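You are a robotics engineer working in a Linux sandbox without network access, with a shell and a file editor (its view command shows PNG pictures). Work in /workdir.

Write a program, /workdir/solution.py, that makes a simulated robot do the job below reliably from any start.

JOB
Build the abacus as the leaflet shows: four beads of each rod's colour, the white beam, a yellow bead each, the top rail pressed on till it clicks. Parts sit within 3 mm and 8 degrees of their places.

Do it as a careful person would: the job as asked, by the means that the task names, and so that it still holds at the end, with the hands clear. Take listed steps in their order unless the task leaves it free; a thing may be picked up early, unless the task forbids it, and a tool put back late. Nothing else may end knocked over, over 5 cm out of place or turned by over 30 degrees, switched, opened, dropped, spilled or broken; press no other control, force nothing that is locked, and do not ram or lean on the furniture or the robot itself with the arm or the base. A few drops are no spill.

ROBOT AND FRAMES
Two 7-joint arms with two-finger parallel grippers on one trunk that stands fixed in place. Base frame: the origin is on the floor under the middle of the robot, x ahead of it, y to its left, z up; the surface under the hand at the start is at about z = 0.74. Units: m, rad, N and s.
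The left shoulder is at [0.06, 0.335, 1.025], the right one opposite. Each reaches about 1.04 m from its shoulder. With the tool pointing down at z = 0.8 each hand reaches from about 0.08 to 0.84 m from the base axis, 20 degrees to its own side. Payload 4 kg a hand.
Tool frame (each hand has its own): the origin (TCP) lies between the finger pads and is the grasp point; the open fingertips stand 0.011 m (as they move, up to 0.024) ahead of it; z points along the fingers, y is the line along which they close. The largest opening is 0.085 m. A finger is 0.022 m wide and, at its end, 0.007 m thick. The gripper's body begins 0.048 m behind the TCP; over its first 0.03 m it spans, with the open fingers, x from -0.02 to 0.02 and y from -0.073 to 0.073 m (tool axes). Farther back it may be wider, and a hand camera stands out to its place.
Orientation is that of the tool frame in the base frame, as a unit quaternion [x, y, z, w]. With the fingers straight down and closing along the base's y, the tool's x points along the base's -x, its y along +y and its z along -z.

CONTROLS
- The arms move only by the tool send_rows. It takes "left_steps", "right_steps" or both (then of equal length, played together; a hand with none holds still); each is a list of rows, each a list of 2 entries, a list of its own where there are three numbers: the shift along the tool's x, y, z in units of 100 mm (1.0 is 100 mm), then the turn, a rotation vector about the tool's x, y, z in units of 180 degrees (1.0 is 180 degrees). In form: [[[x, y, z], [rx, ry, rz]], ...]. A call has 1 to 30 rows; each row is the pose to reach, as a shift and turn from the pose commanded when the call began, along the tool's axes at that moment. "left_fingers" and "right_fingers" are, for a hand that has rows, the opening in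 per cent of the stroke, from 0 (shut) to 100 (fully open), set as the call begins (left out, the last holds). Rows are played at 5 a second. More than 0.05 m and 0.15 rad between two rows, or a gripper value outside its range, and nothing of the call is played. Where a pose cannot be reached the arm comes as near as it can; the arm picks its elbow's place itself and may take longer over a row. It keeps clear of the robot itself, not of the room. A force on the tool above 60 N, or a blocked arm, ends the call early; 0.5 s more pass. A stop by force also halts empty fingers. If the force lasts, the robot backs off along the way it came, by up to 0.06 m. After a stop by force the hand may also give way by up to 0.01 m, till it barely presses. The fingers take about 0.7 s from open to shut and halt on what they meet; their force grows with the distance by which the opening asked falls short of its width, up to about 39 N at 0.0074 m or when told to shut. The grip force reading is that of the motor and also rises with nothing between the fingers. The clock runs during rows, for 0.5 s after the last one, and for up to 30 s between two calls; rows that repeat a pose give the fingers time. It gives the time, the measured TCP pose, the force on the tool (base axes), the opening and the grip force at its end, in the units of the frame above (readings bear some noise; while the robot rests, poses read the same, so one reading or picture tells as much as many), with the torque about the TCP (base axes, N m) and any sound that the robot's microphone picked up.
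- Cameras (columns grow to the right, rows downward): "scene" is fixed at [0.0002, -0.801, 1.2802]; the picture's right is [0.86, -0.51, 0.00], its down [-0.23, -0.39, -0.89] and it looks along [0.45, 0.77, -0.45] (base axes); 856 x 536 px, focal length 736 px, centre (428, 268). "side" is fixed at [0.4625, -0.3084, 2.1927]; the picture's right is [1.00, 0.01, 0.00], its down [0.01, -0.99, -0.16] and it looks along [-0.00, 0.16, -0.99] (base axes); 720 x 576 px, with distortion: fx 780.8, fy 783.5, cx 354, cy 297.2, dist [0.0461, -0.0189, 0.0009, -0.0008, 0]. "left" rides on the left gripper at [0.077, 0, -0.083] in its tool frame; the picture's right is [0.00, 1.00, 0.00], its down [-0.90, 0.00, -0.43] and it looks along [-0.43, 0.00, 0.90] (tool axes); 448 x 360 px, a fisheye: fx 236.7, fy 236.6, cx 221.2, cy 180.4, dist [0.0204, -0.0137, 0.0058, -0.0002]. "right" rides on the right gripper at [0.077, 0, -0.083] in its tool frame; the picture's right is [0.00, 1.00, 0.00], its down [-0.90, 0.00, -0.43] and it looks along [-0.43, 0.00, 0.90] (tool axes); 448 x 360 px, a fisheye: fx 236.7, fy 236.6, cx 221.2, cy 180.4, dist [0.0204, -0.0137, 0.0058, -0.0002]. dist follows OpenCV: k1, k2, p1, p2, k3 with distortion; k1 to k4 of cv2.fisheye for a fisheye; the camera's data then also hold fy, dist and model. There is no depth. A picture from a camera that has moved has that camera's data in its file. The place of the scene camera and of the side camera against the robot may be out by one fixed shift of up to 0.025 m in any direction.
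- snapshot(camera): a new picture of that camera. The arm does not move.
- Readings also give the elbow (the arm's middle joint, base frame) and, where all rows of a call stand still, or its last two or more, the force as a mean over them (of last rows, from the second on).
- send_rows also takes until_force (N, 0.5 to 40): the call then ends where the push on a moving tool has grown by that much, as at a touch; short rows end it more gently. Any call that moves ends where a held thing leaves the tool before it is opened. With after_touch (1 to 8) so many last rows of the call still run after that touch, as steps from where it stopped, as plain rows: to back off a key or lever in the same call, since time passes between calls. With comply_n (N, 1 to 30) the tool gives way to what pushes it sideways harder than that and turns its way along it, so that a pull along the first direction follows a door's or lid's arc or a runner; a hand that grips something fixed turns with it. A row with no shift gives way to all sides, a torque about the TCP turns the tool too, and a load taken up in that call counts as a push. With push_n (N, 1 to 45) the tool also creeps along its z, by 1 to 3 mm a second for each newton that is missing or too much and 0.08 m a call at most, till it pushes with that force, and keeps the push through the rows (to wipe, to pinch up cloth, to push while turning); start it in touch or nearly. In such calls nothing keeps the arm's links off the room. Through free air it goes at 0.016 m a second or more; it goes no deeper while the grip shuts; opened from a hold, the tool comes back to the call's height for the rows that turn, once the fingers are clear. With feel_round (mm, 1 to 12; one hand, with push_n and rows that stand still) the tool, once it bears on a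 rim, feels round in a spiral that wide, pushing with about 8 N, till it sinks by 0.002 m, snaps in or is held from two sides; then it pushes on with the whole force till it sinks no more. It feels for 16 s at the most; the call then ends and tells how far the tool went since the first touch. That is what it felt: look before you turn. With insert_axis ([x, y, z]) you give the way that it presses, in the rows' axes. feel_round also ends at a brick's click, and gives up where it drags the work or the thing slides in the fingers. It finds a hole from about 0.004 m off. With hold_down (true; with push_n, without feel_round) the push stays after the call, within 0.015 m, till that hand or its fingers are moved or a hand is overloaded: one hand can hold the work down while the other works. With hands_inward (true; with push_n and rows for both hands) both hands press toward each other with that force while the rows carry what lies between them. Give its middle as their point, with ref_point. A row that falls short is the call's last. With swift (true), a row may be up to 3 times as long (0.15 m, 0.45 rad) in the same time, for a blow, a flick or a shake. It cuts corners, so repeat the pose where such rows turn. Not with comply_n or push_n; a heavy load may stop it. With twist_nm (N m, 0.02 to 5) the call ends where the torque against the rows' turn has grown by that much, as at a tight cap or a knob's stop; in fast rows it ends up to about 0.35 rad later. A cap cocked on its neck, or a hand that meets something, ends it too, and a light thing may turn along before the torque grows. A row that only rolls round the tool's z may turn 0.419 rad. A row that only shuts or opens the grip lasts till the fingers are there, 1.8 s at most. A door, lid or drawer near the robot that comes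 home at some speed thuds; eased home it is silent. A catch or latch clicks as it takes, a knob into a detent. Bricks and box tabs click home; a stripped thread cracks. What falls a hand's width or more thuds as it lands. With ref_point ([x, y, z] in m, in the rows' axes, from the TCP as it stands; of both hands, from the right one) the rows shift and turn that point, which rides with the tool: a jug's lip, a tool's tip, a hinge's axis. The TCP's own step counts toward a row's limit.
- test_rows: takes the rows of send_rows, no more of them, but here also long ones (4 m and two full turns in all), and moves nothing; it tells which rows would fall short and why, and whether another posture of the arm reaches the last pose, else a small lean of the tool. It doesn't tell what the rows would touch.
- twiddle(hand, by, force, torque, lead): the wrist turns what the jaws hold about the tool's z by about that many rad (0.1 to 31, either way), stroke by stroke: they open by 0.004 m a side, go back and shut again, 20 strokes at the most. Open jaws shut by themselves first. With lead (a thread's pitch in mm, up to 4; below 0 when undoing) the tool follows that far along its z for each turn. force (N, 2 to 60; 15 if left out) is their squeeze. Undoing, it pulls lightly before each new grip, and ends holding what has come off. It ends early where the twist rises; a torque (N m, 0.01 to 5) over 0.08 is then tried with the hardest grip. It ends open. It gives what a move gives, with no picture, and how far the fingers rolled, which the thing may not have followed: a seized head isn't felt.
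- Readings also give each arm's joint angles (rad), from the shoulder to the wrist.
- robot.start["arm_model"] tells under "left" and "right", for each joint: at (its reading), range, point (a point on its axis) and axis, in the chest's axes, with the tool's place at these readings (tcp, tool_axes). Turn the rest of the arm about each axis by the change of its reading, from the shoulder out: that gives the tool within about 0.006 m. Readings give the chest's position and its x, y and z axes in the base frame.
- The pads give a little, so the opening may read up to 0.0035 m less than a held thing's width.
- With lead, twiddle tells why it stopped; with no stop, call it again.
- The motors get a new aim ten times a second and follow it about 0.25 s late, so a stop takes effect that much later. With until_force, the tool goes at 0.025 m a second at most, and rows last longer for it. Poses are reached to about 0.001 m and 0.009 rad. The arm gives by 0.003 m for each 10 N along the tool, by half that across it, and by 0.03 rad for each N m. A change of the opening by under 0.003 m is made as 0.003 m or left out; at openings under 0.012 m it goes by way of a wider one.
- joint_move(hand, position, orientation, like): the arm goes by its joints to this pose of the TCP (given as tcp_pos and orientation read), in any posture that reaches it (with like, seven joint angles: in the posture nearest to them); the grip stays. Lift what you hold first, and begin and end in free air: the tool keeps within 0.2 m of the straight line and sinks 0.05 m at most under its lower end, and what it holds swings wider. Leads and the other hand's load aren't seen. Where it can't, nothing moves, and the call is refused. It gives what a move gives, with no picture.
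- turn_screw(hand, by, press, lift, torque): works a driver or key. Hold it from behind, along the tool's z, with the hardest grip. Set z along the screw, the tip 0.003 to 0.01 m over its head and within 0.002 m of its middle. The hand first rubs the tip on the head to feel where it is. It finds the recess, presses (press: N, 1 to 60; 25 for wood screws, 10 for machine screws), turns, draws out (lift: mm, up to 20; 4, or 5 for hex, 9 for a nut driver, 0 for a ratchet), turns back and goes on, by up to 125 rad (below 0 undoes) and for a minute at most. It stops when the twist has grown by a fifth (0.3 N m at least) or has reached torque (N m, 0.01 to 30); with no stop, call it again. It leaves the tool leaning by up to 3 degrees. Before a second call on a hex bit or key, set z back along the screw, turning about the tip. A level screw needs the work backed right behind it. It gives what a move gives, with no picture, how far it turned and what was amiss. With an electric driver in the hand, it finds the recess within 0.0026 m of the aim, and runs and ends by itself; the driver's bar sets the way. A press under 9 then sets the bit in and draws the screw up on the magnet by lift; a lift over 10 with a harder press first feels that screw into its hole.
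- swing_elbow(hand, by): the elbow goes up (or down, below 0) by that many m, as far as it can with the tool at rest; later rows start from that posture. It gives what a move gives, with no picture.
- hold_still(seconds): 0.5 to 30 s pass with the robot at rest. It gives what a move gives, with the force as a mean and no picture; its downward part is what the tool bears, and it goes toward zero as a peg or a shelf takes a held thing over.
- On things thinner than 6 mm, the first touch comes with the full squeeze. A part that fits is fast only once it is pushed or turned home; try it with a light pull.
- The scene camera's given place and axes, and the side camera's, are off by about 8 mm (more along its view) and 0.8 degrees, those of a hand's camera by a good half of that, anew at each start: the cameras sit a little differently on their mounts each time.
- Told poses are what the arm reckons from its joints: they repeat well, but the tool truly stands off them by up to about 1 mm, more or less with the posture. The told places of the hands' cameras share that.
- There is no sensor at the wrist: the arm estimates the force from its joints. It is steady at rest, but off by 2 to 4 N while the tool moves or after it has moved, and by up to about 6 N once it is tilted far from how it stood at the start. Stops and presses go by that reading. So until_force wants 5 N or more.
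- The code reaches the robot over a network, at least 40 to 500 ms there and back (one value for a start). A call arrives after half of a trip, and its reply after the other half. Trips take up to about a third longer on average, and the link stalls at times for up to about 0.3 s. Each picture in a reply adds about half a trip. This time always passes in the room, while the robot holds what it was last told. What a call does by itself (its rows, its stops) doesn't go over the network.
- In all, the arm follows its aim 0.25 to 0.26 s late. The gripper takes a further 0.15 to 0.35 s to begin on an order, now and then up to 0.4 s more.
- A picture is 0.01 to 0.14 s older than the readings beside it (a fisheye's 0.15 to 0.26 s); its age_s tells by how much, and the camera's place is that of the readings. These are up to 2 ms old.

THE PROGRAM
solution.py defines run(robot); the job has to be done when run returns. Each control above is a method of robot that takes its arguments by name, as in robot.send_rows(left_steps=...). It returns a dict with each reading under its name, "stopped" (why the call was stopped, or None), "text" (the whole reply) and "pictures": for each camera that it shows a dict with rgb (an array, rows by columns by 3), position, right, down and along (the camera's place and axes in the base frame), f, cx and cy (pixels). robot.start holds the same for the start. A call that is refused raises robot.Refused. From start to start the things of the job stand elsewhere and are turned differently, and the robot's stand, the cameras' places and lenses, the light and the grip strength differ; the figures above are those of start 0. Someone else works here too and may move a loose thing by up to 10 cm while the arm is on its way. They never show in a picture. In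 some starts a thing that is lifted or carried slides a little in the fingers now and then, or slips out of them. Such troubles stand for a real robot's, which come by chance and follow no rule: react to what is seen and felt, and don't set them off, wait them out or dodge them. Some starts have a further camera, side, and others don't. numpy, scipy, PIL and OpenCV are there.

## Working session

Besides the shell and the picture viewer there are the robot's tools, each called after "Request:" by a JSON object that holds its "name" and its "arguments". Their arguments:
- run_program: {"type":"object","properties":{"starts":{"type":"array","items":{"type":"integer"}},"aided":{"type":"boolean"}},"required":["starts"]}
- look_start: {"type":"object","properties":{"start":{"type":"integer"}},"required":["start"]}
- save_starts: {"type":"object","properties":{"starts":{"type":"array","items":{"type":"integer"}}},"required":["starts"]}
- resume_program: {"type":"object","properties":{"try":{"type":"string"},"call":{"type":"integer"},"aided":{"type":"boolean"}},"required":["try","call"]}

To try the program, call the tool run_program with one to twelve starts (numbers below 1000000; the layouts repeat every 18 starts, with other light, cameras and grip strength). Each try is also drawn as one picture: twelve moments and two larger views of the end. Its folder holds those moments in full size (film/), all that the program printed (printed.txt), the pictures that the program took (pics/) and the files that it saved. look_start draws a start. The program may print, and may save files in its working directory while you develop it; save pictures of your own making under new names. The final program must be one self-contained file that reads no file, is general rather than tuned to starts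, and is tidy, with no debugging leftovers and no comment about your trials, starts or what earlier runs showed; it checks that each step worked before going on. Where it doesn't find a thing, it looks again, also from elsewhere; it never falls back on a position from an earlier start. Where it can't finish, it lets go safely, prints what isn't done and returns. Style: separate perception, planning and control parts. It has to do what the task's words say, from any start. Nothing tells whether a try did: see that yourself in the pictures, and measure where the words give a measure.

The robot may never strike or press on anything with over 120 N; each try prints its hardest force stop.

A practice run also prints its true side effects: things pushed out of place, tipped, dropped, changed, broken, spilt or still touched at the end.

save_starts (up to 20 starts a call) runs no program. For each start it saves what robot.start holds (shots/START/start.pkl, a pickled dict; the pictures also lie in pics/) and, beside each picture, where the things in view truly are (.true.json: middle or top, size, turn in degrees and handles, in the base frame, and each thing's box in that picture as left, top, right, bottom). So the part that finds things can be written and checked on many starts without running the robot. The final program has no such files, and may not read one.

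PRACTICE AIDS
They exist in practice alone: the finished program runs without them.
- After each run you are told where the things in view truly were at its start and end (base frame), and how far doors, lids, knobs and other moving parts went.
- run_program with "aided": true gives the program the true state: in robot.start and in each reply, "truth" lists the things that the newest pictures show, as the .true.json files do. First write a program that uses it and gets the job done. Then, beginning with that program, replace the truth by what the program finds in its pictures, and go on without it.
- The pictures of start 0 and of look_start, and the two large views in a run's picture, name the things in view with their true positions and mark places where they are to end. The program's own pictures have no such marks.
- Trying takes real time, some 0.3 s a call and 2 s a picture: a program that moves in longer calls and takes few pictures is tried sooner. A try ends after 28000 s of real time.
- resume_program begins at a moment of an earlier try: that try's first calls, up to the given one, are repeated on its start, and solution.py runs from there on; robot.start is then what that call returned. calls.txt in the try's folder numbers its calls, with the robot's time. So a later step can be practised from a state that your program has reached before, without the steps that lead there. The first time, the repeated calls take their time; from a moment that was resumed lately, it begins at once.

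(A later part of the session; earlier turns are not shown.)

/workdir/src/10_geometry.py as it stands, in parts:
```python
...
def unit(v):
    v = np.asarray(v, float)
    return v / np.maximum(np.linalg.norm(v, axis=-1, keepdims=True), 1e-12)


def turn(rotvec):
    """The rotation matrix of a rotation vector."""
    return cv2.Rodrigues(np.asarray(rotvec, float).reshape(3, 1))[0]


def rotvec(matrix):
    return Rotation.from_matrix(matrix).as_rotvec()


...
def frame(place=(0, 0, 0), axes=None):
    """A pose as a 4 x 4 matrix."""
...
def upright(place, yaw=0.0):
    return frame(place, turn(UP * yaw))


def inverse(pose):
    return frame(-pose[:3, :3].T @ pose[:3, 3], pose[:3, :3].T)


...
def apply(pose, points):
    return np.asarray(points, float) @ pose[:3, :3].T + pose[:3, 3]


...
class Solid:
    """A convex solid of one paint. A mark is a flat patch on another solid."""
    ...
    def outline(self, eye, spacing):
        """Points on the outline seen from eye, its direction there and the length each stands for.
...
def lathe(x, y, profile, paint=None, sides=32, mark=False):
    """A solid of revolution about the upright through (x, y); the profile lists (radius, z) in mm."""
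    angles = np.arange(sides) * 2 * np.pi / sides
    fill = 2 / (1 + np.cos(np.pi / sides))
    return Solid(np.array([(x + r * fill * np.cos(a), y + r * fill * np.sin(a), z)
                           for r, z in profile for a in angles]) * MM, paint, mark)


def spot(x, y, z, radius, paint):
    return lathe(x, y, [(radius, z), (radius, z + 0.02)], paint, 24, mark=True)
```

View /workdir/dev/a.png

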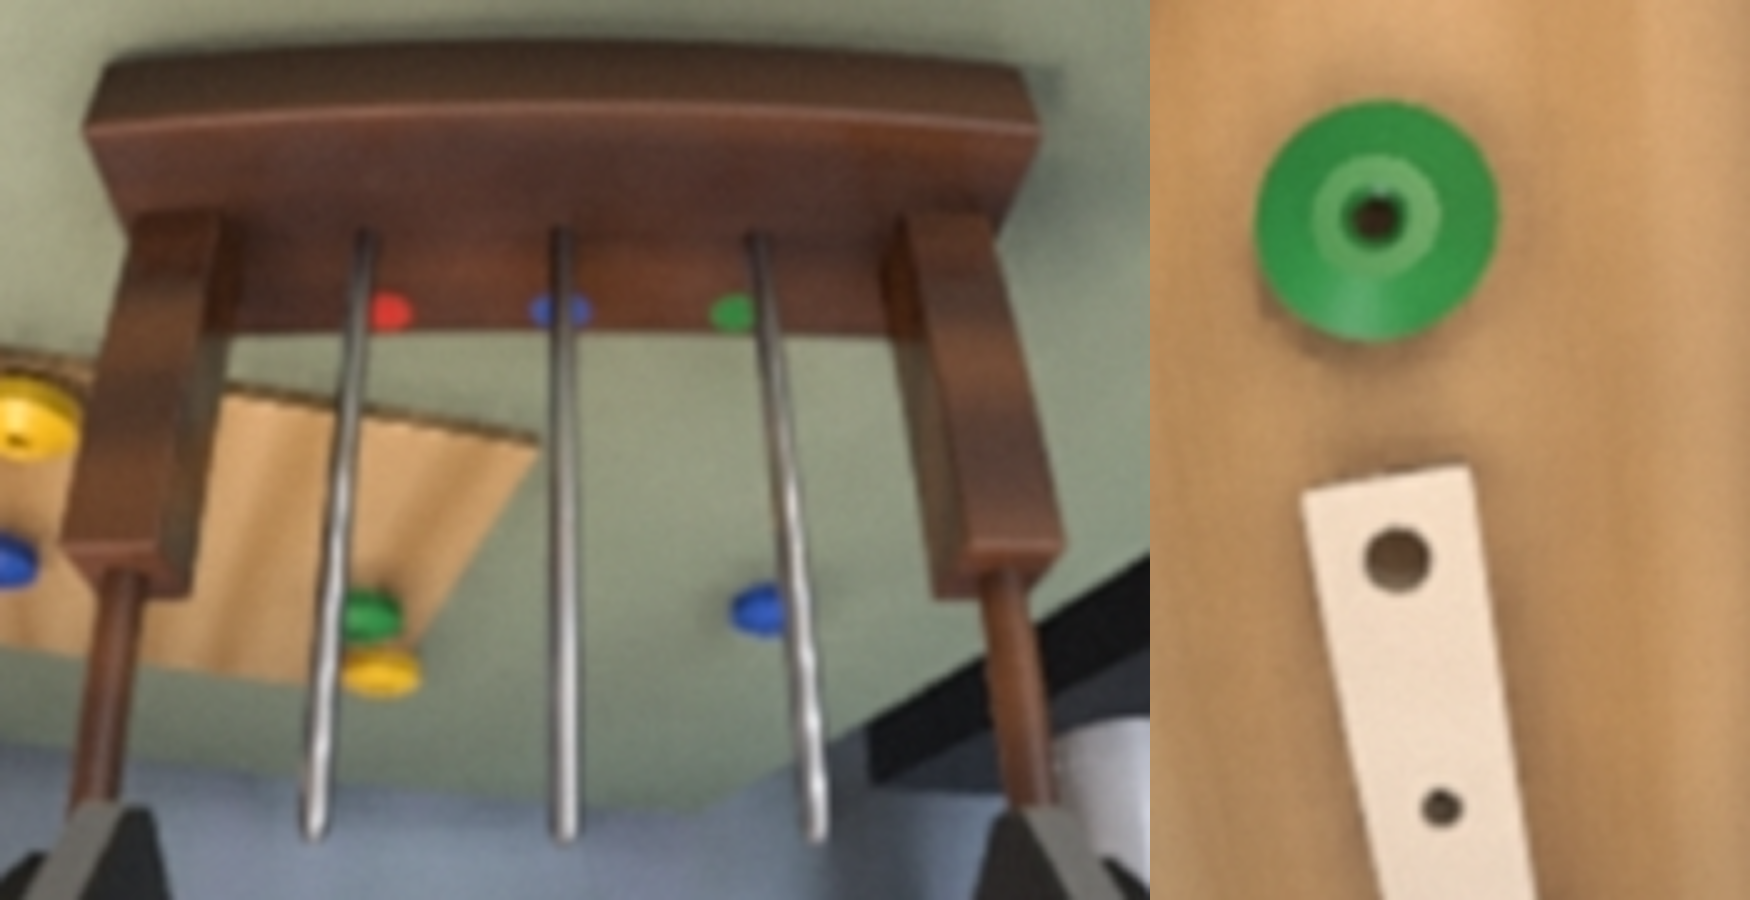

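```bash
cd /workdir; cat > src/30_fit.py <<'E'


# ============================================================================
# Perception
# ============================================================================

def ramp(value, zero, one):
    return np.clip((value - zero) / (one - zero), 0, 1)


class Mount:
    """How a camera truly sits against its told place, in its own axes."""

    def __init__(self):
        self.pose = np.eye(4)


class View:
    """One picture with its lens and its place. The screen holds solids that ride with the camera."""

    def __init__(self, picture, mount, screen=()):
        self.rgb = np.asarray(picture["rgb"], np.float32)
        self.height, self.width = self.rgb.shape[:2]
        axes = np.array([picture["right"], picture["down"], picture["along"]], float).T
        self.told = frame(picture["position"], Rotation.from_matrix(axes).as_matrix())
        self.mount, self.screen = mount, screen
        self.error = np.eye(4)
        self.focal = np.array([picture["f"], picture.get("fy", picture["f"])], float)
        self.centre = np.array([picture["cx"], picture["cy"]], float)
        self.fisheye = picture.get("model") == "fisheye"
        self.dist = np.array(picture.get("dist", np.zeros(5)), float)
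        self._paints = None

    @property
    def pose(self):
        return self.told @ self.mount.pose @ self.error

    @property
    def eye(self):
        return self.pose[:3, 3]

    def lens(self, points):
        """Pixels of points given in the camera's axes."""
        x, y, z = points[..., 0], points[..., 1], points[..., 2]
        k = self.dist
        if self.fisheye:
            r = np.maximum(np.hypot(x, y), 1e-9)
            t = np.minimum(np.arctan2(r, z), 1.5)
            scale = t * (1 + t ** 2 * (k[0] + t ** 2 * (k[1] + t ** 2 * (k[2] + t ** 2 * k[3])))) / r
            flat = np.stack([x * scale, y * scale], -1)
        else:
            x, y = x / np.maximum(z, 1e-3), y / np.maximum(z, 1e-3)
            r2 = np.minimum(x * x + y * y, 1.0)
            scale = 1 + r2 * (k[0] + r2 * (k[1] + r2 * k[4]))
            flat = np.stack([x * scale + 2 * k[2] * x * y + k[3] * (r2 + 2 * x * x),
                             y * scale + k[2] * (r2 + 2 * y * y) + 2 * k[3] * x * y], -1)
        return flat * self.focal + self.centre

    def project(self, points):
        return self.lens(apply(inverse(self.pose), points))

    def rays(self, pixels):
        """Unit directions of pixels in the base frame."""
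        flat = ((np.asarray(pixels, float).reshape(-1, 2) - self.centre) / self.focal)[:, None]
        undo = cv2.fisheye.undistortPoints if self.fisheye else cv2.undistortPoints
        flat = undo(flat, np.eye(3), self.dist).reshape(-1, 2)
        return unit(np.c_[flat, np.ones(len(flat))]) @ self.pose[:3, :3].T

    def on_level(self, pixels, z):
        """Where the rays of pixels meet the level z; far away for those that do not."""
        rays = self.rays(pixels)
        return self.eye + rays * ((z - self.eye[2]) / np.minimum(rays[:, 2], -0.02))[:, None]

    def inside(self, pixels, margin=4):
        u, v = pixels[..., 0], pixels[..., 1]
        ok = (u > margin) & (v > margin) & (u < self.width - 1 - margin) & (v < self.height - 1 - margin)
        if self.fisheye:
            ok &= np.hypot(u - self.centre[0], v - self.centre[1]) < FISHEYE_CIRCLE * self.focal[0] - margin
        return ok

    def sees(self, points, margin=4):
        """Which points are in the picture and not behind the camera's own hand."""
        seen = self.inside(self.project(points), margin)
        if self.screen:
            tool = inverse(self.told @ inverse(CAMERA_IN_TOOL))
            eye, local = apply(tool, self.eye), apply(tool, points)
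            for solid in self.screen:
                seen[seen] = ~solid.hides(eye, local[seen], 1.5 * MM)
        return seen

    def paint(self, name):
        """For each pixel, from 0 to 1, how much it looks like that paint."""
        if self._paints is None:
            self._paints = classify(self.rgb)
        return self._paints[name]


def classify(rgb):
    smooth = cv2.GaussianBlur(rgb, (0, 0), 0.7)
    hue, sat, value = cv2.split(cv2.cvtColor(smooth / 255, cv2.COLOR_RGB2HSV))
    hue = np.where(hue > 300, hue - 360, hue)
    height, width = value.shape
    value = value / max(np.median(value[:height // 2, width // 8:-width // 8]), 0.35)
    lit = ramp(value, 0.15, 0.3)
    paints = {
        "red": ramp(hue, -25, -15) * ramp(hue, 13, 9) * ramp(sat, 0.35, 0.5) * ramp(value, 0.25, 0.4),
        "yellow": ramp(hue, 36, 40) * ramp(hue, 62, 55) * ramp(sat, 0.5, 0.64) * lit,
        "green": ramp(hue, 85, 100) * ramp(hue, 170, 155) * ramp(sat, 0.27, 0.38) * lit,
        "blue": ramp(hue, 208, 215) * ramp(hue, 255, 245) * ramp(sat, 0.38, 0.52) * lit,
        "brown": (ramp(hue, -15, 0) * ramp(hue, 40, 30) * ramp(sat, 0.12, 0.22) * ramp(sat, 0.8, 0.7)
                  * ramp(value - (28 - hue).clip(0, 10) * 0.06, 0.95, 0.75) * ramp(value, 0.1, 0.2)),
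        "white": ramp(sat, 0.32, 0.24) * ramp(value, 1.15, 1.35),
        "board": ramp(hue, 23, 27) * ramp(hue, 47, 42) * ramp(sat, 0.25, 0.32) * ramp(sat, 0.68, 0.62)
                 * ramp(value, 0.6, 0.8),
        "table": ramp(hue, 38, 48) * ramp(hue, 185, 175) * ramp(sat, 0.36, 0.3) * ramp(sat, 0.03, 0.06)
                 * ramp(value, 0.35, 0.5),
    }
    paints["hole"] = 1 - paints["white"]
    return {name: share.astype(np.float32) for name, share in paints.items()}


def sample(image, pixels):
    """The image's values at any array of pixels."""
    flat = np.ascontiguousarray(pixels, np.float32).reshape(-1, 2)
    rows = -(-len(flat) // 1024)
    grid = np.zeros((max(rows, 1) * 1024, 2), np.float32)
    grid[:len(flat)] = flat
    values = cv2.remap(image, grid.reshape(-1, 1024, 2), None, cv2.INTER_LINEAR, borderMode=cv2.BORDER_REPLICATE)
    return values.reshape((-1,) + image.shape[2:])[:len(flat)].reshape(pixels.shape[:-1] + image.shape[2:])


class Body:
    """A rigid thing: its solids, its pose and how far that is trusted before a fit."""

    def __init__(self, name, solids, pose):
        self.name, self.solids, self.pose = name, solids, pose
        self.prior, self.spread = pose, np.array([0.02] * 3 + [0.5] * 3)

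    @property
    def place(self):
        return self.pose[:3, 3]

    def expect(self, across, height, tilt, yaw, pose=None):
        """Sets the pose that a fit starts from and by how much it may be out."""
        self.prior = self.pose = self.pose if pose is None else pose
        self.spread = np.array([across, across, height, tilt, tilt, yaw])
        return self

    def hides(self, eye, points, grow=0.0, but=None):
        back = inverse(self.pose)
        eye, points = apply(back, eye), apply(back, points)
        hidden = np.zeros(len(points), bool)
        for solid in self.solids:
            if solid is not but and not solid.mark:
                hidden |= solid.hides(eye, points, grow)
        return hidden


class Trace:
    """Where the outline of a body is found in one view, within reach pixels of where it should be."""

    def __init__(self, view, body, others, reach):
        self.view, self.body = view, body
        self._lay_out(others)
        if len(self.points):
            self._search(reach)

    def _lay_out(self, others):
        view, body = self.view, self.body
        eye = apply(inverse(body.pose), view.eye)
        parts = []
        for index, solid in enumerate(body.solids):
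            if solid.paint is None:
                continue
            points, ways, lengths = solid.outline(eye, OUTLINE_STEP / view.focal[0])
            outward = np.cross(ways, points - eye)
            outward *= np.sign(np.sum(outward * (points - solid.middle), axis=1))[:, None]
            free = ~body.hides(view.eye, apply(body.pose, points), -0.1 * MM, but=solid)
            parts.append(np.c_[points, unit(outward), ways, lengths, np.full(len(points), index)][free])
        rows = np.concatenate(parts)
        rows = rows[view.sees(apply(body.pose, rows[:, :3]))]
        for other in others:
            if other is not body and len(rows):
                rows = rows[~other.hides(view.eye, apply(body.pose, rows[:, :3]), 1.0 * MM)]
        self.points, self.lengths, self.solid = rows[:, :3], rows[:, 9], rows[:, 10].astype(int)
        self.pixels, outer, ahead = (view.project(apply(body.pose, self.points + 0.1 * MM * step))
                                     for step in (0, rows[:, 3:6], rows[:, 6:9]))
        self.normals = unit(ahead - self.pixels)[:, ::-1] * [1, -1]
        self.normals *= np.sign(np.sum(self.normals * (outer - self.pixels), axis=1))[:, None]
        self.offsets, self.strengths = np.zeros(len(rows)), np.zeros(len(rows))

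    def _search(self, reach):
        gap = 3
        steps = np.arange(-round(2 * reach) - gap, round(2 * reach) + gap + 1) * 0.5
        lines = self.pixels[:, None] + self.normals[:, None] * steps[:, None]
        beside = (self.normals[:, ::-1] * [1, -1])[:, None]
        colour = sum(sample(self.view.rgb, lines + k * beside) for k in (-1, 0, 1)) / 3
        share = np.zeros(lines.shape[:2], np.float32)
        for index in np.unique(self.solid):
            mine = self.solid == index
            share[mine] = sample(self.view.paint(self.body.solids[index].paint), lines[mine])
        change = np.linalg.norm(colour[:, 2:] - colour[:, :-2], axis=2)[:, gap - 1:1 - gap]
        leaving = (share[:, :-2 * gap] - share[:, 2 * gap:]).clip(0, 1)
        steps = steps[gap:-gap]
        peak = np.zeros(change.shape, bool)
        peak[:, 1:-1] = (change[:, 1:-1] >= change[:, :-2]) & (change[:, 1:-1] > change[:, 2:])
        strength = peak * ramp(change, 3, 14) * leaving
        best = (strength * np.sqrt(change) * np.exp(-0.5 * (steps / reach) ** 2)).argmax(1).clip(1, len(steps) - 2)
        row = np.arange(len(best))
        before, at, after = change[row, best - 1], change[row, best], change[row, best + 1]
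        self.offsets = steps[best] + (0.25 * (before - after) / np.minimum(before - 2 * at + after, -1e-6)).clip(-0.25, 0.25)
        self.strengths = strength[row, best]

    def equations(self):
        """The pixel residuals, and their slopes for the body's and for the camera's six freedoms."""
        camera = self.view.pose
        world = apply(self.body.pose, self.points)
        local = apply(inverse(camera), world)
        pixels = self.view.lens(local)
        slope = np.stack([np.sum((self.view.lens(local + step) - pixels) * self.normals, axis=1)
                          for step in np.eye(3) * 1e-6], 1) / 1e-6
        outer = slope @ camera[:3, :3].T
        residual = np.sum((pixels - self.pixels) * self.normals, axis=1) - self.offsets
        return (residual, np.c_[outer, np.cross(world - self.body.place, outer)],
                -np.c_[slope, np.cross(local, slope)])

    def match(self):
        """The length of outline in pixels that should show, and the length that does."""
        found = (self.strengths > 0.15) & (np.abs(self.offsets) < 1.0)
        return OUTLINE_STEP * self.lengths.sum(), OUTLINE_STEP * self.lengths[found].sum()


def fit(bodies, views, others=(), reaches=(6, 4, 2.5, 1.5, 1.5), calibrate=False):
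    """Moves the bodies till their outlines lie on the pictures' edges.

    With calibrate, the cameras' mounts and the small error of each told place are fitted too.
    """
    mounts = list({id(view.mount): view.mount for view in views}.values()) if calibrate else []
    unknowns = list(bodies) + mounts + (list(views) if calibrate else [])
    slot = {id(thing): np.arange(6 * i, 6 * i + 6) for i, thing in enumerate(unknowns)}
    screens = list(bodies) + list(others)
    for reach in reaches:
        traces = [Trace(view, body, screens, reach) for view in views for body in bodies]
        traces = [trace for trace in traces if trace.strengths.sum() > 2]
        for _ in range(3):
            normal, pull = np.zeros((6 * len(unknowns),) * 2), np.zeros(6 * len(unknowns))

            def add(index, slopes, residual, weight):
                normal[np.ix_(index, index)] += slopes.T @ (slopes * weight[:, None])
                pull[index] -= slopes.T @ (residual * weight)

            def hold(thing, shift, axes, spread):
                add(slot[id(thing)], np.eye(6), np.r_[shift, rotvec(axes)], 1 / spread ** 2)

            for trace in traces:
                residual, of_body, of_camera = trace.equations()
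                weight = trace.strengths * trace.lengths / (1 + (residual / (0.3 * reach)) ** 2) / EDGE_NOISE ** 2
                if calibrate:
                    index = np.r_[slot[id(trace.body)], slot[id(trace.view.mount)], slot[id(trace.view)]]
                    add(index, np.c_[of_body, of_camera, of_camera], residual, weight)
                else:
                    add(slot[id(trace.body)], of_body, residual, weight)
            for body in bodies:
                hold(body, body.place - body.prior[:3, 3], body.pose[:3, :3] @ body.prior[:3, :3].T, body.spread)
            for mount in mounts:
                hold(mount, mount.pose[:3, 3], mount.pose[:3, :3], MOUNT_SPREAD)
            for view in views if calibrate else ():
                hold(view, view.error[:3, 3], view.error[:3, :3], TOLD_SPREAD)
            step = np.linalg.solve(normal, pull)
            for body in bodies:
                shift, spin = step[slot[id(body)]].reshape(2, 3)
                body.pose = frame(body.place + shift, turn(spin) @ body.pose[:3, :3])
            for mount in mounts:
                shift, spin = step[slot[id(mount)]].reshape(2, 3)
                mount.pose = mount.pose @ frame(shift, turn(spin))
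            for view in views if calibrate else ():
                shift, spin = step[slot[id(view)]].reshape(2, 3)
                view.error = view.error @ frame(shift, turn(spin))


def match(body, views, others=()):
    """How many pixels of a body's outline should show in the views, and the share of them that does."""
    due, found = np.sum([Trace(view, body, others, 2.0).match() for view in views], axis=0)
    return due, found / max(due, 1.0)
E
cat > src/20_models.py <<'E'


# The robot's hand.

CAMERA_IN_TOOL = frame((0.0768, 0, -0.0826), np.array([[0, 1, 0], [-0.9028, 0, -0.4301], [-0.4301, 0, 0.9028]]).T)
FISHEYE_CIRCLE = 1.04
STROKE = 0.085
OUTLINE_STEP = 2.0
EDGE_NOISE = 1.0
MOUNT_SPREAD = np.array([5 * MM] * 3 + [0.6 * DEG] * 3)
TOLD_SPREAD = np.array([0.5 * MM] * 3 + [0.1 * DEG] * 3)


def fingertip(opening):
    """How far the fingertips stand ahead of the tool's origin at that opening."""
    return np.sqrt(0.0571 ** 2 - (opening / 2 - 0.005) ** 2) - 0.032


def hand_screen(opening):
    """The parts of a hand that its own camera sees."""
    half, tip = opening / 2 / MM, fingertip(opening) / MM
    solids = [box((-38, -45, -140), (24, 45, -47))]
    for side in (-1, 1):
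        pad = [(x, side * y, z) for x in (-11, 11) for y, z in
               ((half, tip), (half + 7, tip), (half, tip - 38), (half + 14, tip - 38))]
        links = [(x, side * y, z) for x in (-20, 20) for y, z in
                 ((half + 1, tip - 40), (half + 32, tip - 40), (half + 33, tip - 50), (5, -75), (72, -80))]
        solids += [Solid(np.array(pad) * MM), Solid(np.array(links) * MM)]
    return solids
E
cat > dev/lib.py <<'E'
import pickle,glob,json,time,sys
for _f in sorted(glob.glob('/workdir/src/[1-8]*.py')): exec(compile(open(_f).read(),_f,'exec'))
np.set_printoptions(precision=2,suppress=True,linewidth=200)
def overlay(view,bodies,others=(),S=3,reach=2.0,crop=None):
    im=cv2.resize(view.rgb[...,::-1].clip(0,255).astype('uint8'),None,fx=S,fy=S,interpolation=cv2.INTER_CUBIC)
    for b in bodies:
        t=Trace(view,b,list(bodies)+list(others),reach)
        for p,n,o,s in zip(t.pixels,t.normals,t.offsets,t.strengths):
            q=(p+0.5)*S-0.5
            cv2.circle(im,tuple(np.round(q*16).astype(int)),14,(0,255,0) if s>0.15 and abs(o)<1 else ((0,200,255) if s>0.15 else (255,0,255)),-1,cv2.LINE_AA,4)
    if crop: im=im[crop[1]*S:crop[3]*S,crop[0]*S:crop[2]*S]
    return im
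def tile(ims,n,path='/workdir/dev/a.png'):
    h=max(i.shape[0] for i in ims);w=max(i.shape[1] for i in ims)
    ims=[np.pad(i,((0,h-i.shape[0]),(0,w-i.shape[1]),(0,0))) for i in ims]
    while len(ims)%n: ims.append(np.zeros_like(ims[0]))
    cv2.imwrite(path,np.vstack([np.hstack(ims[i:i+n]) for i in range(0,len(ims),n)]))
def truth(start):
    th={}
    for f in glob.glob(f'/workdir/shots/{start%18}/pics/*.true.json'):
        for t in json.load(open(f))['things']: th[(t['name'],tuple(t['centre']))]=t
    return list(th.values())
E
cat > dev/t2.py <<'E'
exec(open('dev/lib.py').read())
L=[l for l in pickle.load(open('runs/004_start3/log.pkl','rb')) if l[0]=='snap'][:25]
M=Mount();scr=hand_screen(0.085)
V=[View(l[1]['pictures']['right'],M,scr) for l in L]
def bead(c,b=4,r1=9.5): return [lathe(0,0,[(r1,-9),(18,-b),(18,b),(r1,9)],c,48)]
B=[]
for t in truth(3):
    if 'bead' in t['name'] and t['tilt']==0:
        c=t['name'].split()[0];B.append(Body(c,bead(c),frame(t['centre'])).expect(1*MM,0.1*MM,0.002,0.01))
t0=time.time()
fit(B,V,reaches=(9,6,4,2.5,1.5,1.5),calibrate=True)
print(time.time()-t0)
print(M.pose[:3,3]/MM,rotvec(M.pose[:3,:3])/DEG)
for b in B: print(b.name,(b.place-b.prior[:3,3])/MM,match(b,V,B))
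print(np.std([np.r_[v.error[:3,3]/MM,rotvec(v.error[:3,:3])/DEG] for v in V],0))
pickle.dump((M.pose,[v.error for v in V]),open('dev/cal3.pkl','wb'))
def base():
    s=[box((-105,-40,0),(105,40,22),'brown')]
    for x in (-88,88):
        s+=[box((x-11,-12,22),(x+11,12,112),'brown'),lathe(x,0,[(4.5,112),(4.5,166),(3,168)],'brown')]
    for x,c in zip((-44,0,44),('red','blue','green')):
        s+=[lathe(x,0,[(3,22),(3,160),(2,162)],'white'),spot(x,-30,22,7,c)]
    return s
b=Body('base',base(),upright((0.556,-0.005,0.74),-161*DEG))
tile([overlay(V[i],B+[b],S=3,crop=(70,60,380,260)) for i in (4,12)],2)
E
python3 dev/t2.py
```

```text
4.809794187545776
[-2.28  0.37 -0.49] [-0.05  0.33 -0.42]
red [0.87 0.9  0.01] (np.float64(295.1012400004874), np.float64(0.6775856377840518))
red [ 0.52 -1.2  -0.  ] (np.float64(1617.7372653699674), np.float64(0.9418399227951799))
yellow [0.91 0.   0.01] (np.float64(964.6077338214506), np.float64(0.5832894218183768))
blue [ 0.57  0.26 -0.  ] (np.float64(485.23417802303834), np.float64(0.6685561191020694))
blue [ 0.96  0.25 -0.  ] (np.float64(649.9790827288075), np.float64(0.7383628054174597))
blue [ 0.47 -0.16 -0.02] (np.float64(690.491132988104), np.float64(0.9598130961189391))
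blue [ 0.83 -2.01  0.  ] (np.float64(890.9527776864793), np.float64(0.6204518398149599))
yellow [0.34 0.75 0.  ] (np.float64(477.40275702533376), np.float64(0.8563643994219303))
green [ 0.47  0.35 -0.01] (np.float64(642.9644120483052), np.float64(0.8832986832775276))
green [ 1.15 -0.82 -0.05] (np.float64(1627.9145388642214), np.float64(0.841443280107704))
green [ 0.3  -1.66  0.01] (np.float64(349.5199000805081), np.float64(0.8261194619390384))
yellow [ 0.59 -1.3   0.06] (np.float64(1333.3968402377277), np.float64(0.7348431055372895))
[0.17 0.16 0.17 0.03 0.03 0.03]
```

View /workdir/dev/a.png

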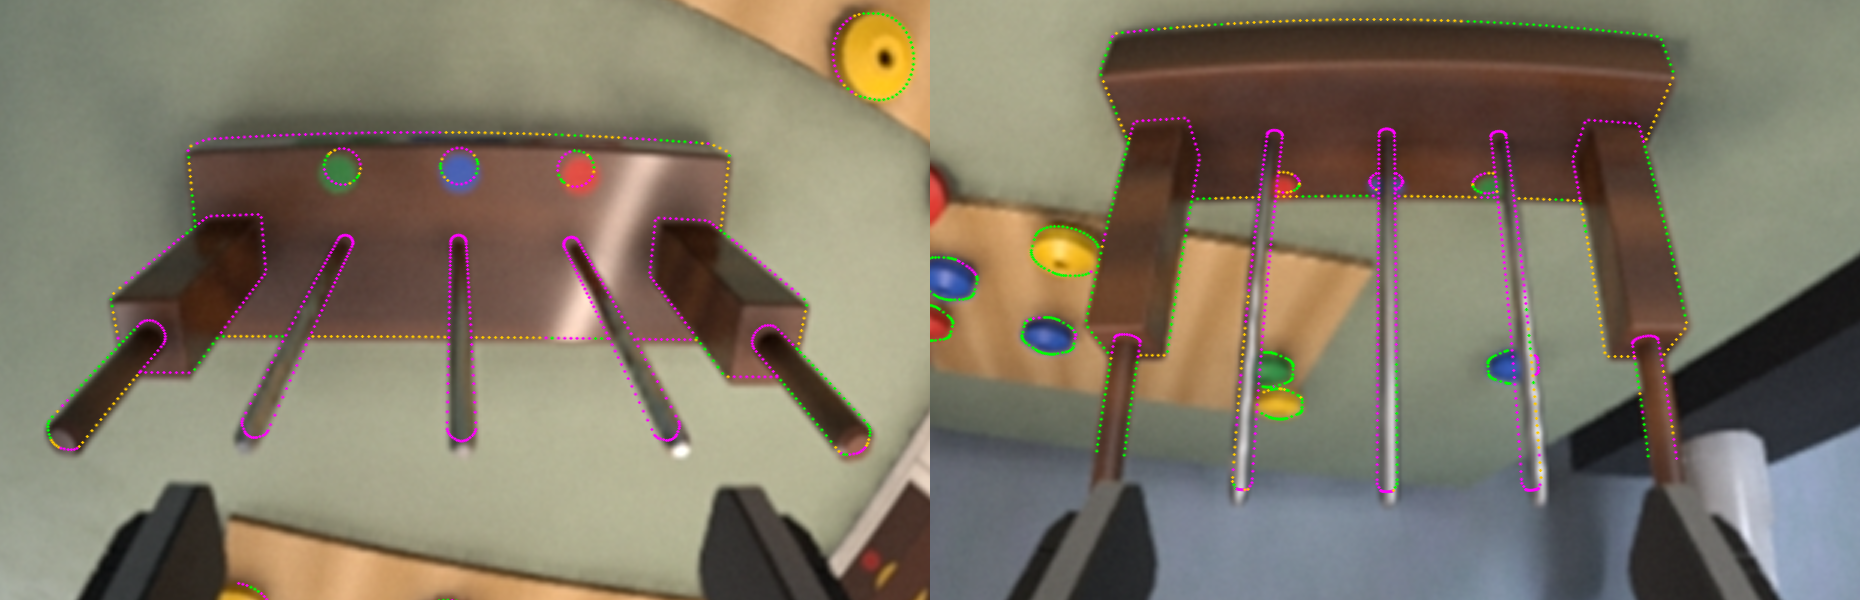

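```bash
cd /workdir; cat > dev/geofit.py <<'E'
from scipy.spatial import cKDTree
_cl=classify
def geofit(make,par,bodies,V,others=(),reach=2.5,free=None):
    """one Gauss-Newton step on shape parameters + poses; make(par,body)->solids"""
    names=free or list(par);A=[];r=[];w=[];nb=len(bodies)
    for b in bodies: b.solids=make(par,b)
    var={}
    for n in names:
        p2=dict(par);p2[n]+=0.3
        var[n]=[make(p2,b) for b in bodies]
    for v in V:
        for bi,b in enumerate(bodies):
            t=Trace(v,b,list(bodies)+list(others),reach)
            if t.strengths.sum()<3: continue
            res,ob,oc=t.equations();J=np.zeros((len(res),len(names)+6*nb));J[:,len(names)+6*bi:len(names)+6*bi+6]=ob*MM
            eye=apply(inverse(b.pose),v.eye)
            for k,n in enumerate(names):
                for si in np.unique(t.solid):
                    s2=var[n][bi][si]
                    if np.allclose(s2.corners,b.solids[si].corners): continue
                    pts,_,_=s2.outline(eye,0.25/237);px=v.project(apply(b.pose,pts));m=t.solid==si
                    _,j=cKDTree(px).query(t.pixels[m]);J[m,k]=np.sum((px[j]-t.pixels[m])*t.normals[m],1)/0.3
            A.append(J);r.append(res);w.append(t.strengths*t.lengths/(1+(res/(0.3*reach))**2))
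    A=np.vstack(A);r=np.concatenate(r);w=np.concatenate(w)
    N=A.T@(A*w[:,None])+np.diag([1.0]*len(names)+[x for b in bodies for x in (MM/b.spread)**2+1e-6])
    d=-np.linalg.solve(N,A.T@(r*w));sd=np.sqrt(np.diag(np.linalg.inv(N)))*0.5
    for k,n in enumerate(names): par[n]+=d[k]
    for bi,b in enumerate(bodies):
        s=d[len(names)+6*bi:][:6]*MM;b.pose=frame(b.place+s[:3],turn(s[3:])@b.pose[:3,:3]);b.solids=make(par,b)
    print('rms',round(np.sqrt(np.sum(w*r*r)/w.sum()),3),' '.join(f'{n}={par[n]:.2f}({sd[k]:.2f})' for k,n in enumerate(names)))
def classify(rgb):
    p=_cl(rgb);return p
def mkbase(p,b=None):
    s=[box((-p['L'],-p['W'],0),(p['L'],p['W'],p['H']),'brown')]
    for k in (-1,1):
        x=k*p['px']
        s+=[box((x-p['pa'],-p['pb'],p['H']),(x+p['pa'],p['pb'],p['ph']),'brown'),lathe(x,0,[(p['dr'],p['ph']),(p['dr'],p['dh']-2),(p['dr']-1.5,p['dh'])],'brown')]
    for k,c in zip((-1,0,1),('red','blue','green')):
        s+=[lathe(k*p['rx'],0,[(p['rr'],p['H']),(p['rr'],p['rh']-2),(p['rr']-1,p['rh'])],'steel'),spot(k*p['rx'],-p['sy'],p['H'],p['sr'],c)]
    return s
E
python3 - <<'E'
s=open('/workdir/src/30_fit.py').read()
s=s.replace("""            share[mine] = sample(self.view.paint(self.body.solids[index].paint), lines[mine])
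""","""            paint = self.body.solids[index].paint
            share[mine] = -0.1 * steps if paint == "steel" else sample(self.view.paint(paint), lines[mine])
""")
open('/workdir/src/30_fit.py','w').write(s)
E
cat > dev/t3.py <<'E'
exec(open('dev/lib.py').read());exec(open('dev/geofit.py').read())
L=[l for l in pickle.load(open('runs/004_start3/log.pkl','rb')) if l[0]=='snap'][:25]
M=Mount();scr=hand_screen(0.085)
V=[View(l[1]['pictures']['right'],M,scr) for l in L]
M.pose,E=pickle.load(open('dev/cal3.pkl','rb'))
for v,e in zip(V,E): v.error=e
bp=dict(R=18,b=4,r1=9.5,h=9)
def bead(p,b): return [lathe(0,0,[(p['r1'],-p['h']),(p['R'],-p['b']),(p['R'],p['b']),(p['r1'],p['h'])],b.name,48)]
B=[]
for t in truth(3):
    if 'bead' in t['name'] and t['tilt']==0:
        c=t['name'].split()[0];B.append(Body(c,None,frame(t['centre'])).expect(3*MM,1*MM,0.002,0.01));B[-1].solids=bead(bp,B[-1])
par=dict(L=105,W=40,H=22,px=88,pa=10,pb=12,ph=112,dr=4.5,dh=168,rx=44,rr=2.5,rh=167,sy=29,sr=7)
b=Body('base',mkbase(par),upright((0.556,-0.005,0.74),-161*DEG)).expect(3*MM,1*MM,0.003,0.02)
for it,r in enumerate((3,3,2.5,2,1.5,1.5)):
    fit(B+[b],V,reaches=(r,),calibrate=True)
    geofit(mkbase,par,[b],V[:17],B,r)
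    if it>2: geofit(bead,bp,B,V,[b],r)
print(M.pose[:3,3]/MM,rotvec(M.pose[:3,:3])/DEG)
for x in B+[b]: print(x.name,(x.place-x.prior[:3,3])/MM,np.array(match(x,V,B+[b])))
print(rotvec(b.pose[:3,:3]@b.prior[:3,:3].T)/DEG)
print(np.std([np.r_[v.error[:3,3]/MM,rotvec(v.error[:3,:3])/DEG] for v in V],0))
pickle.dump((M.pose,[v.error for v in V]),open('dev/cal3b.pkl','wb'))
tile([overlay(V[i],B+[b],S=3,crop=(70,60,380,260)) for i in (4,12)],2)
E
python3 dev/t3.py
```

```text
rms 0.521 L=104.92(0.04) W=39.80(0.02) H=22.28(0.10) px=88.05(0.02) pa=10.46(0.04) pb=12.38(0.03) ph=111.36(0.09) dr=4.66(0.02) dh=166.43(0.12) rx=44.60(0.03) rr=2.53(0.02) rh=165.76(0.14) sy=29.14(0.05) sr=7.01(0.03)
rms 0.421 L=104.85(0.04) W=39.71(0.02) H=22.36(0.10) px=88.11(0.02) pa=10.51(0.03) pb=12.46(0.03) ph=111.11(0.09) dr=4.71(0.02) dh=165.92(0.10) rx=44.91(0.02) rr=2.64(0.02) rh=164.96(0.13) sy=29.17(0.04) sr=7.04(0.03)
rms 0.356 L=104.82(0.04) W=39.70(0.02) H=22.35(0.10) px=88.16(0.02) pa=10.53(0.03) pb=12.46(0.03) ph=110.94(0.09) dr=4.70(0.02) dh=165.67(0.10) rx=45.06(0.02) rr=2.73(0.02) rh=164.44(0.12) sy=29.16(0.04) sr=7.05(0.03)
rms 0.3 L=104.82(0.04) W=39.72(0.02) H=22.31(0.10) px=88.19(0.02) pa=10.53(0.03) pb=12.47(0.03) ph=110.85(0.09) dr=4.70(0.02) dh=165.53(0.10) rx=45.12(0.02) rr=2.80(0.02) rh=164.15(0.13) sy=29.14(0.04) sr=7.06(0.03)
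rms 0.268 R=17.84(0.02) b=3.94(0.04) r1=9.47(0.40) h=8.71(0.21)
rms 0.257 L=104.81(0.04) W=39.74(0.02) H=22.22(0.10) px=88.20(0.02) pa=10.53(0.03) pb=12.47(0.03) ph=110.75(0.09) dr=4.69(0.02) dh=165.40(0.10) rx=45.13(0.02) rr=2.85(0.02) rh=163.93(0.13) sy=29.13(0.04) sr=7.06(0.03)
rms 0.199 R=17.80(0.02) b=3.93(0.04) r1=9.43(0.41) h=8.62(0.21)
rms 0.255 L=104.81(0.04) W=39.76(0.02) H=22.16(0.10) px=88.21(0.02) pa=10.52(0.03) pb=12.47(0.03) ph=110.67(0.09) dr=4.69(0.02) dh=165.30(0.10) rx=45.14(0.02) rr=2.87(0.02) rh=163.76(0.13) sy=29.12(0.04) sr=7.06(0.03)
rms 0.197 R=17.77(0.02) b=3.93(0.04) r1=9.46(0.41) h=8.54(0.21)
[-2.42  0.24 -0.1 ] [-0.06  0.34 -0.4 ]
red [ 1.88  0.85 -0.4 ] [255.86   0.77]
red [ 0.6  -1.46  0.13] [1597.83    0.94]
yellow [ 1.2  -0.28  0.01] [827.06   0.68]
blue [ 1.39  0.46 -0.56] [476.81   0.67]
blue [ 1.73  0.22 -0.47] [611.8    0.79]
blue [ 0.87 -0.33 -0.51] [649.16   0.99]
blue [ 0.87 -1.49  0.21] [889.47   0.61]
yellow [ 0.78  0.27 -0.33] [469.01   0.87]
green [ 0.95  0.22 -0.48] [606.24   0.9 ]
green [ 1.07 -0.85  0.2 ] [1613.11    0.84]
green [ 0.58 -1.13  0.06] [350.2    0.84]
yellow [ 0.91 -1.43  0.24] [1315.79    0.74]
base [ 0.58 -1.16  3.1 ] [23374.11     0.74]
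[-0.01 -0.07 -0.02]
[0.14 0.15 0.21 0.03 0.03 0.03]
```

View /workdir/dev/a.png

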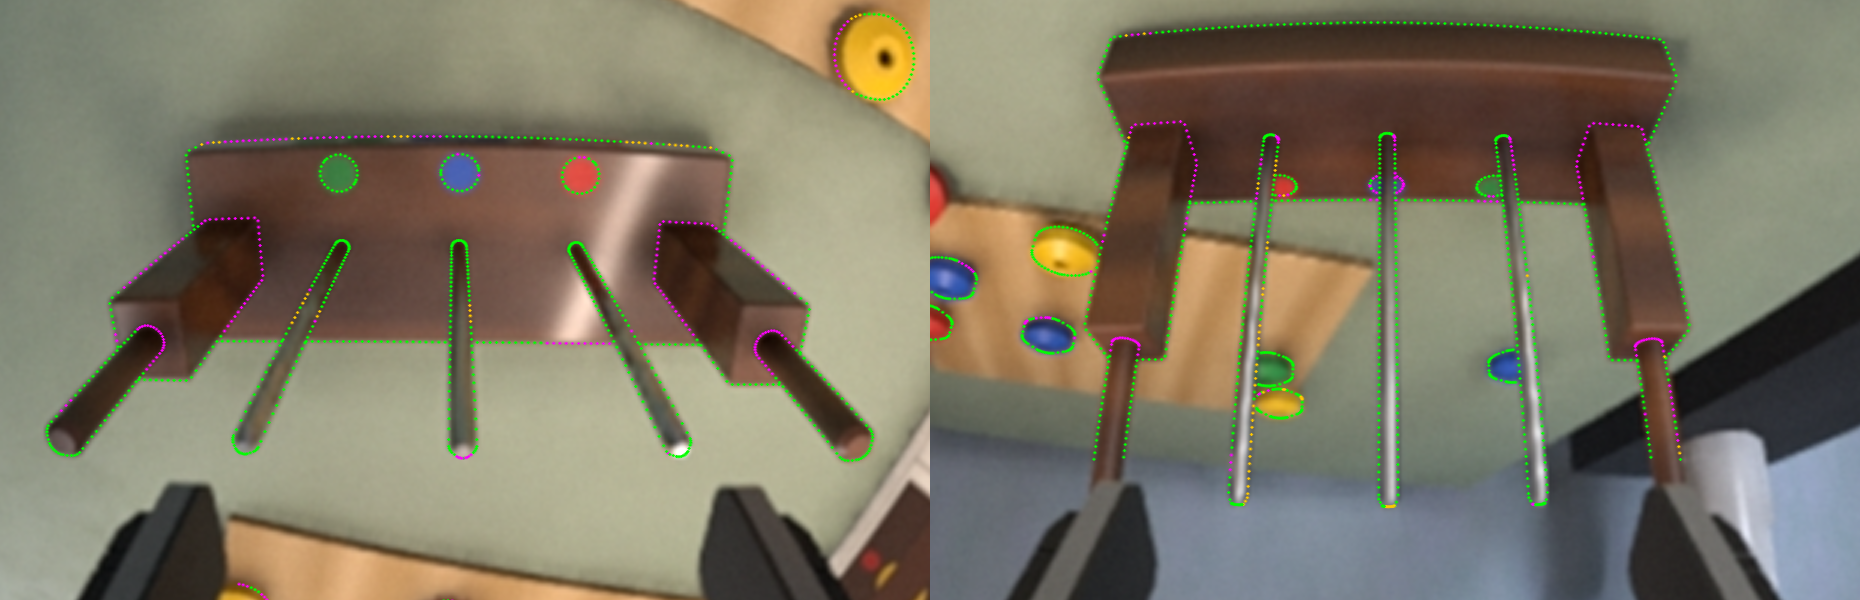

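```bash
cd /workdir; cat > dev/t4.py <<'E'
exec(open('dev/lib.py').read());exec(open('dev/geofit.py').read())
L=[l for l in pickle.load(open('runs/004_start3/log.pkl','rb')) if l[0]=='snap'][:25]
G=float(sys.argv[1]);FS=float(sys.argv[2])
M=Mount();scr=hand_screen(0.085)
V=[View(l[1]['pictures']['right'],M,scr) for l in L]
M.pose,E=pickle.load(open('dev/cal3b.pkl','rb'))
for v,e in zip(V,E):
    v.error=e;v.paint('red');v.rgb=(120/G*(v.rgb/120)**G).astype('f');v.focal*=FS
bp=dict(R=18,b=4,r1=9.5,h=9)
def bead(p,b): return [lathe(0,0,[(p['r1'],-p['h']),(p['R'],-p['b']),(p['R'],p['b']),(p['r1'],p['h'])],b.name,48)]
B=[]
for t in truth(3):
    if 'bead' in t['name'] and t['tilt']==0:
        c=t['name'].split()[0];B.append(Body(c,None,frame(t['centre'])).expect(3*MM,1*MM,0.002,0.01));B[-1].solids=bead(bp,B[-1])
par=dict(L=105,W=40,H=22,px=88,pa=10.5,pb=12.5,ph=111,dr=4.7,dh=165,rx=45,rr=3,rh=164,sy=29,sr=7)
b=Body('base',mkbase(par),upright((0.556,-0.005,0.743),-161*DEG)).expect(3*MM,1*MM,0.003,0.02)
import io,contextlib
for it,r in enumerate((3,2,1.5,1.5)):
    fit(B+[b],V,reaches=(r,r),calibrate=True)
    with contextlib.redirect_stdout(io.StringIO() if it<3 else sys.stdout):
        geofit(mkbase,par,[b],V[:17],B,r)
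        geofit(bead,bp,B,V,[b],r,free=['R','b'])
print(M.pose[:3,3]/MM,rotvec(M.pose[:3,:3])/DEG)
d=np.array([(x.place-x.prior[:3,3])/MM for x in B]);print(d.mean(0),d.std(0),(b.place-b.prior[:3,3])/MM)
print(np.std([np.r_[v.error[:3,3]/MM,rotvec(v.error[:3,:3])/DEG] for v in V],0))
E
(python3 dev/t4.py 2.2 1 > /tmp/o1 & python3 dev/t4.py 1.5 1 > /tmp/o2; wait; python3 dev/t4.py 1.5 1.005 > /tmp/o3 & python3 dev/t4.py 1.5 0.995 > /tmp/o4; wait); tail /tmp/o[1-4]
```

```text
==> /tmp/o1 <==
rms 0.235 L=104.77(0.04) W=39.87(0.02) H=22.55(0.11) px=88.04(0.02) pa=10.68(0.03) pb=12.73(0.03) ph=110.79(0.10) dr=4.96(0.02) dh=165.18(0.11) rx=45.03(0.03) rr=3.02(0.02) rh=163.33(0.13) sy=28.95(0.04) sr=6.70(0.03)
rms 0.206 R=17.95(0.02) b=3.94(0.04)
[-2.48  0.14  0.31] [-0.07  0.34 -0.39]
[ 1.07 -0.67  0.12] [0.23 0.46 0.34] [ 0.53 -1.29  0.02]
[0.12 0.13 0.2  0.02 0.03 0.03]

==> /tmp/o2 <==
rms 0.242 L=104.76(0.04) W=39.80(0.02) H=22.33(0.10) px=88.12(0.02) pa=10.59(0.03) pb=12.60(0.03) ph=110.66(0.09) dr=4.83(0.02) dh=165.16(0.10) rx=45.09(0.02) rr=2.95(0.02) rh=163.46(0.13) sy=29.04(0.04) sr=6.91(0.03)
rms 0.186 R=17.86(0.02) b=3.97(0.04)
[-2.46  0.26  0.01] [-0.07  0.34 -0.39]
[ 1.07 -0.57  0.06] [0.3  0.58 0.26] [ 0.56 -1.26  0.26]
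[0.13 0.14 0.2  0.02 0.02 0.03]

==> /tmp/o3 <==
rms 0.244 L=104.67(0.04) W=39.77(0.02) H=22.37(0.10) px=88.18(0.02) pa=10.61(0.03) pb=12.59(0.03) ph=110.69(0.10) dr=4.84(0.02) dh=165.37(0.10) rx=45.10(0.02) rr=2.95(0.02) rh=163.75(0.13) sy=29.02(0.04) sr=6.91(0.03)
rms 0.195 R=17.86(0.02) b=3.89(0.04)
[-2.43  0.41 -1.28] [-0.04  0.33 -0.38]
[ 0.95 -1.02  0.08] [0.33 0.22 0.32] [ 0.6  -1.38  0.27]
[0.16 0.17 0.24 0.02 0.04 0.04]

==> /tmp/o4 <==
rms 0.242 L=104.85(0.04) W=39.82(0.02) H=22.27(0.10) px=88.06(0.02) pa=10.57(0.03) pb=12.60(0.03) ph=110.62(0.10) dr=4.82(0.02) dh=164.92(0.10) rx=45.08(0.02) rr=2.95(0.02) rh=163.16(0.13) sy=29.05(0.04) sr=6.91(0.03)
rms 0.195 R=17.85(0.02) b=4.04(0.04)
[-2.48  0.1   1.31] [-0.1   0.35 -0.41]
[ 1.19 -0.12  0.03] [0.66 1.21 0.25] [ 0.51 -1.13  0.27]
[0.13 0.15 0.21 0.03 0.02 0.03]
```

```bash
cd /workdir; python3 - <<'E'
s=open('/workdir/src/30_fit.py').read()
s=s.replace("""        self.height, self.width = self.rgb.shape[:2]
""","""        self.light = (self.rgb / 255) ** GAMMA
        self.height, self.width = self.rgb.shape[:2]
""")
s=s.replace("""        colour = sum(sample(self.view.rgb, lines + k * beside) for k in (-1, 0, 1)) / 3
""","""        colour = sum(sample(self.view.light, lines + k * beside) for k in (-1, 0, 1)) / 3
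        colour *= 255 / GAMMA * (colour.mean(axis=(1, 2), keepdims=True) + 0.005) ** (1 / GAMMA - 1)
""")
open('/workdir/src/30_fit.py','w').write(s)
s=open('/workdir/src/20_models.py').read()
s=s.replace("OUTLINE_STEP = 2.0","GAMMA = 2.2\nOUTLINE_STEP = 2.0")
open('/workdir/src/20_models.py','w').write(s)
E
cat > dev/t5.py <<'E'
exec(open('dev/lib.py').read());exec(open('dev/geofit.py').read())
L=[l for l in pickle.load(open('runs/004_start3/log.pkl','rb')) if l[0]=='snap'][:25]
M=Mount();scr=hand_screen(0.085)
V=[View(l[1]['pictures']['right'],M,scr) for l in L]
M.pose,E=pickle.load(open('dev/cal3b.pkl','rb'))
for v,e in zip(V,E): v.error=e
S=0.001
xs=np.arange(1.0,0.4,-S);ys=np.arange(0.45,-0.6,-S)
X=np.stack([*np.meshgrid(xs,ys,indexing='ij'),np.full((len(xs),len(ys)),0.748)],-1).reshape(-1,3)
acc=[]
for i in (0,1,17,18,19,20,15):
    v=V[i];c=sample(v.rgb,v.project(X));c[~v.sees(X)]=np.nan;acc.append(c)
im=np.nan_to_num(np.nanmedian(acc,0)).reshape(len(xs),len(ys),3)[...,::-1].astype('uint8').copy()
for x in np.arange(0.4,1.0,0.1): cv2.line(im,(0,int((1-x)/S)),(2000,int((1-x)/S)),(0,255,255),1);cv2.putText(im,f'{x:.1f}',(0,int((1-x)/S)),0,0.4,(0,255,255))
for y in np.arange(-0.6,0.45,0.1): cv2.line(im,(int((0.45-y)/S),0),(int((0.45-y)/S),999),(0,255,255),1);cv2.putText(im,f'{y:.1f}',(int((0.45-y)/S),10),0,0.4,(0,255,255))
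cv2.imwrite('dev/a.png',im)
E
python3 dev/t5.py 2>/dev/null
```

```text
(no output)
```

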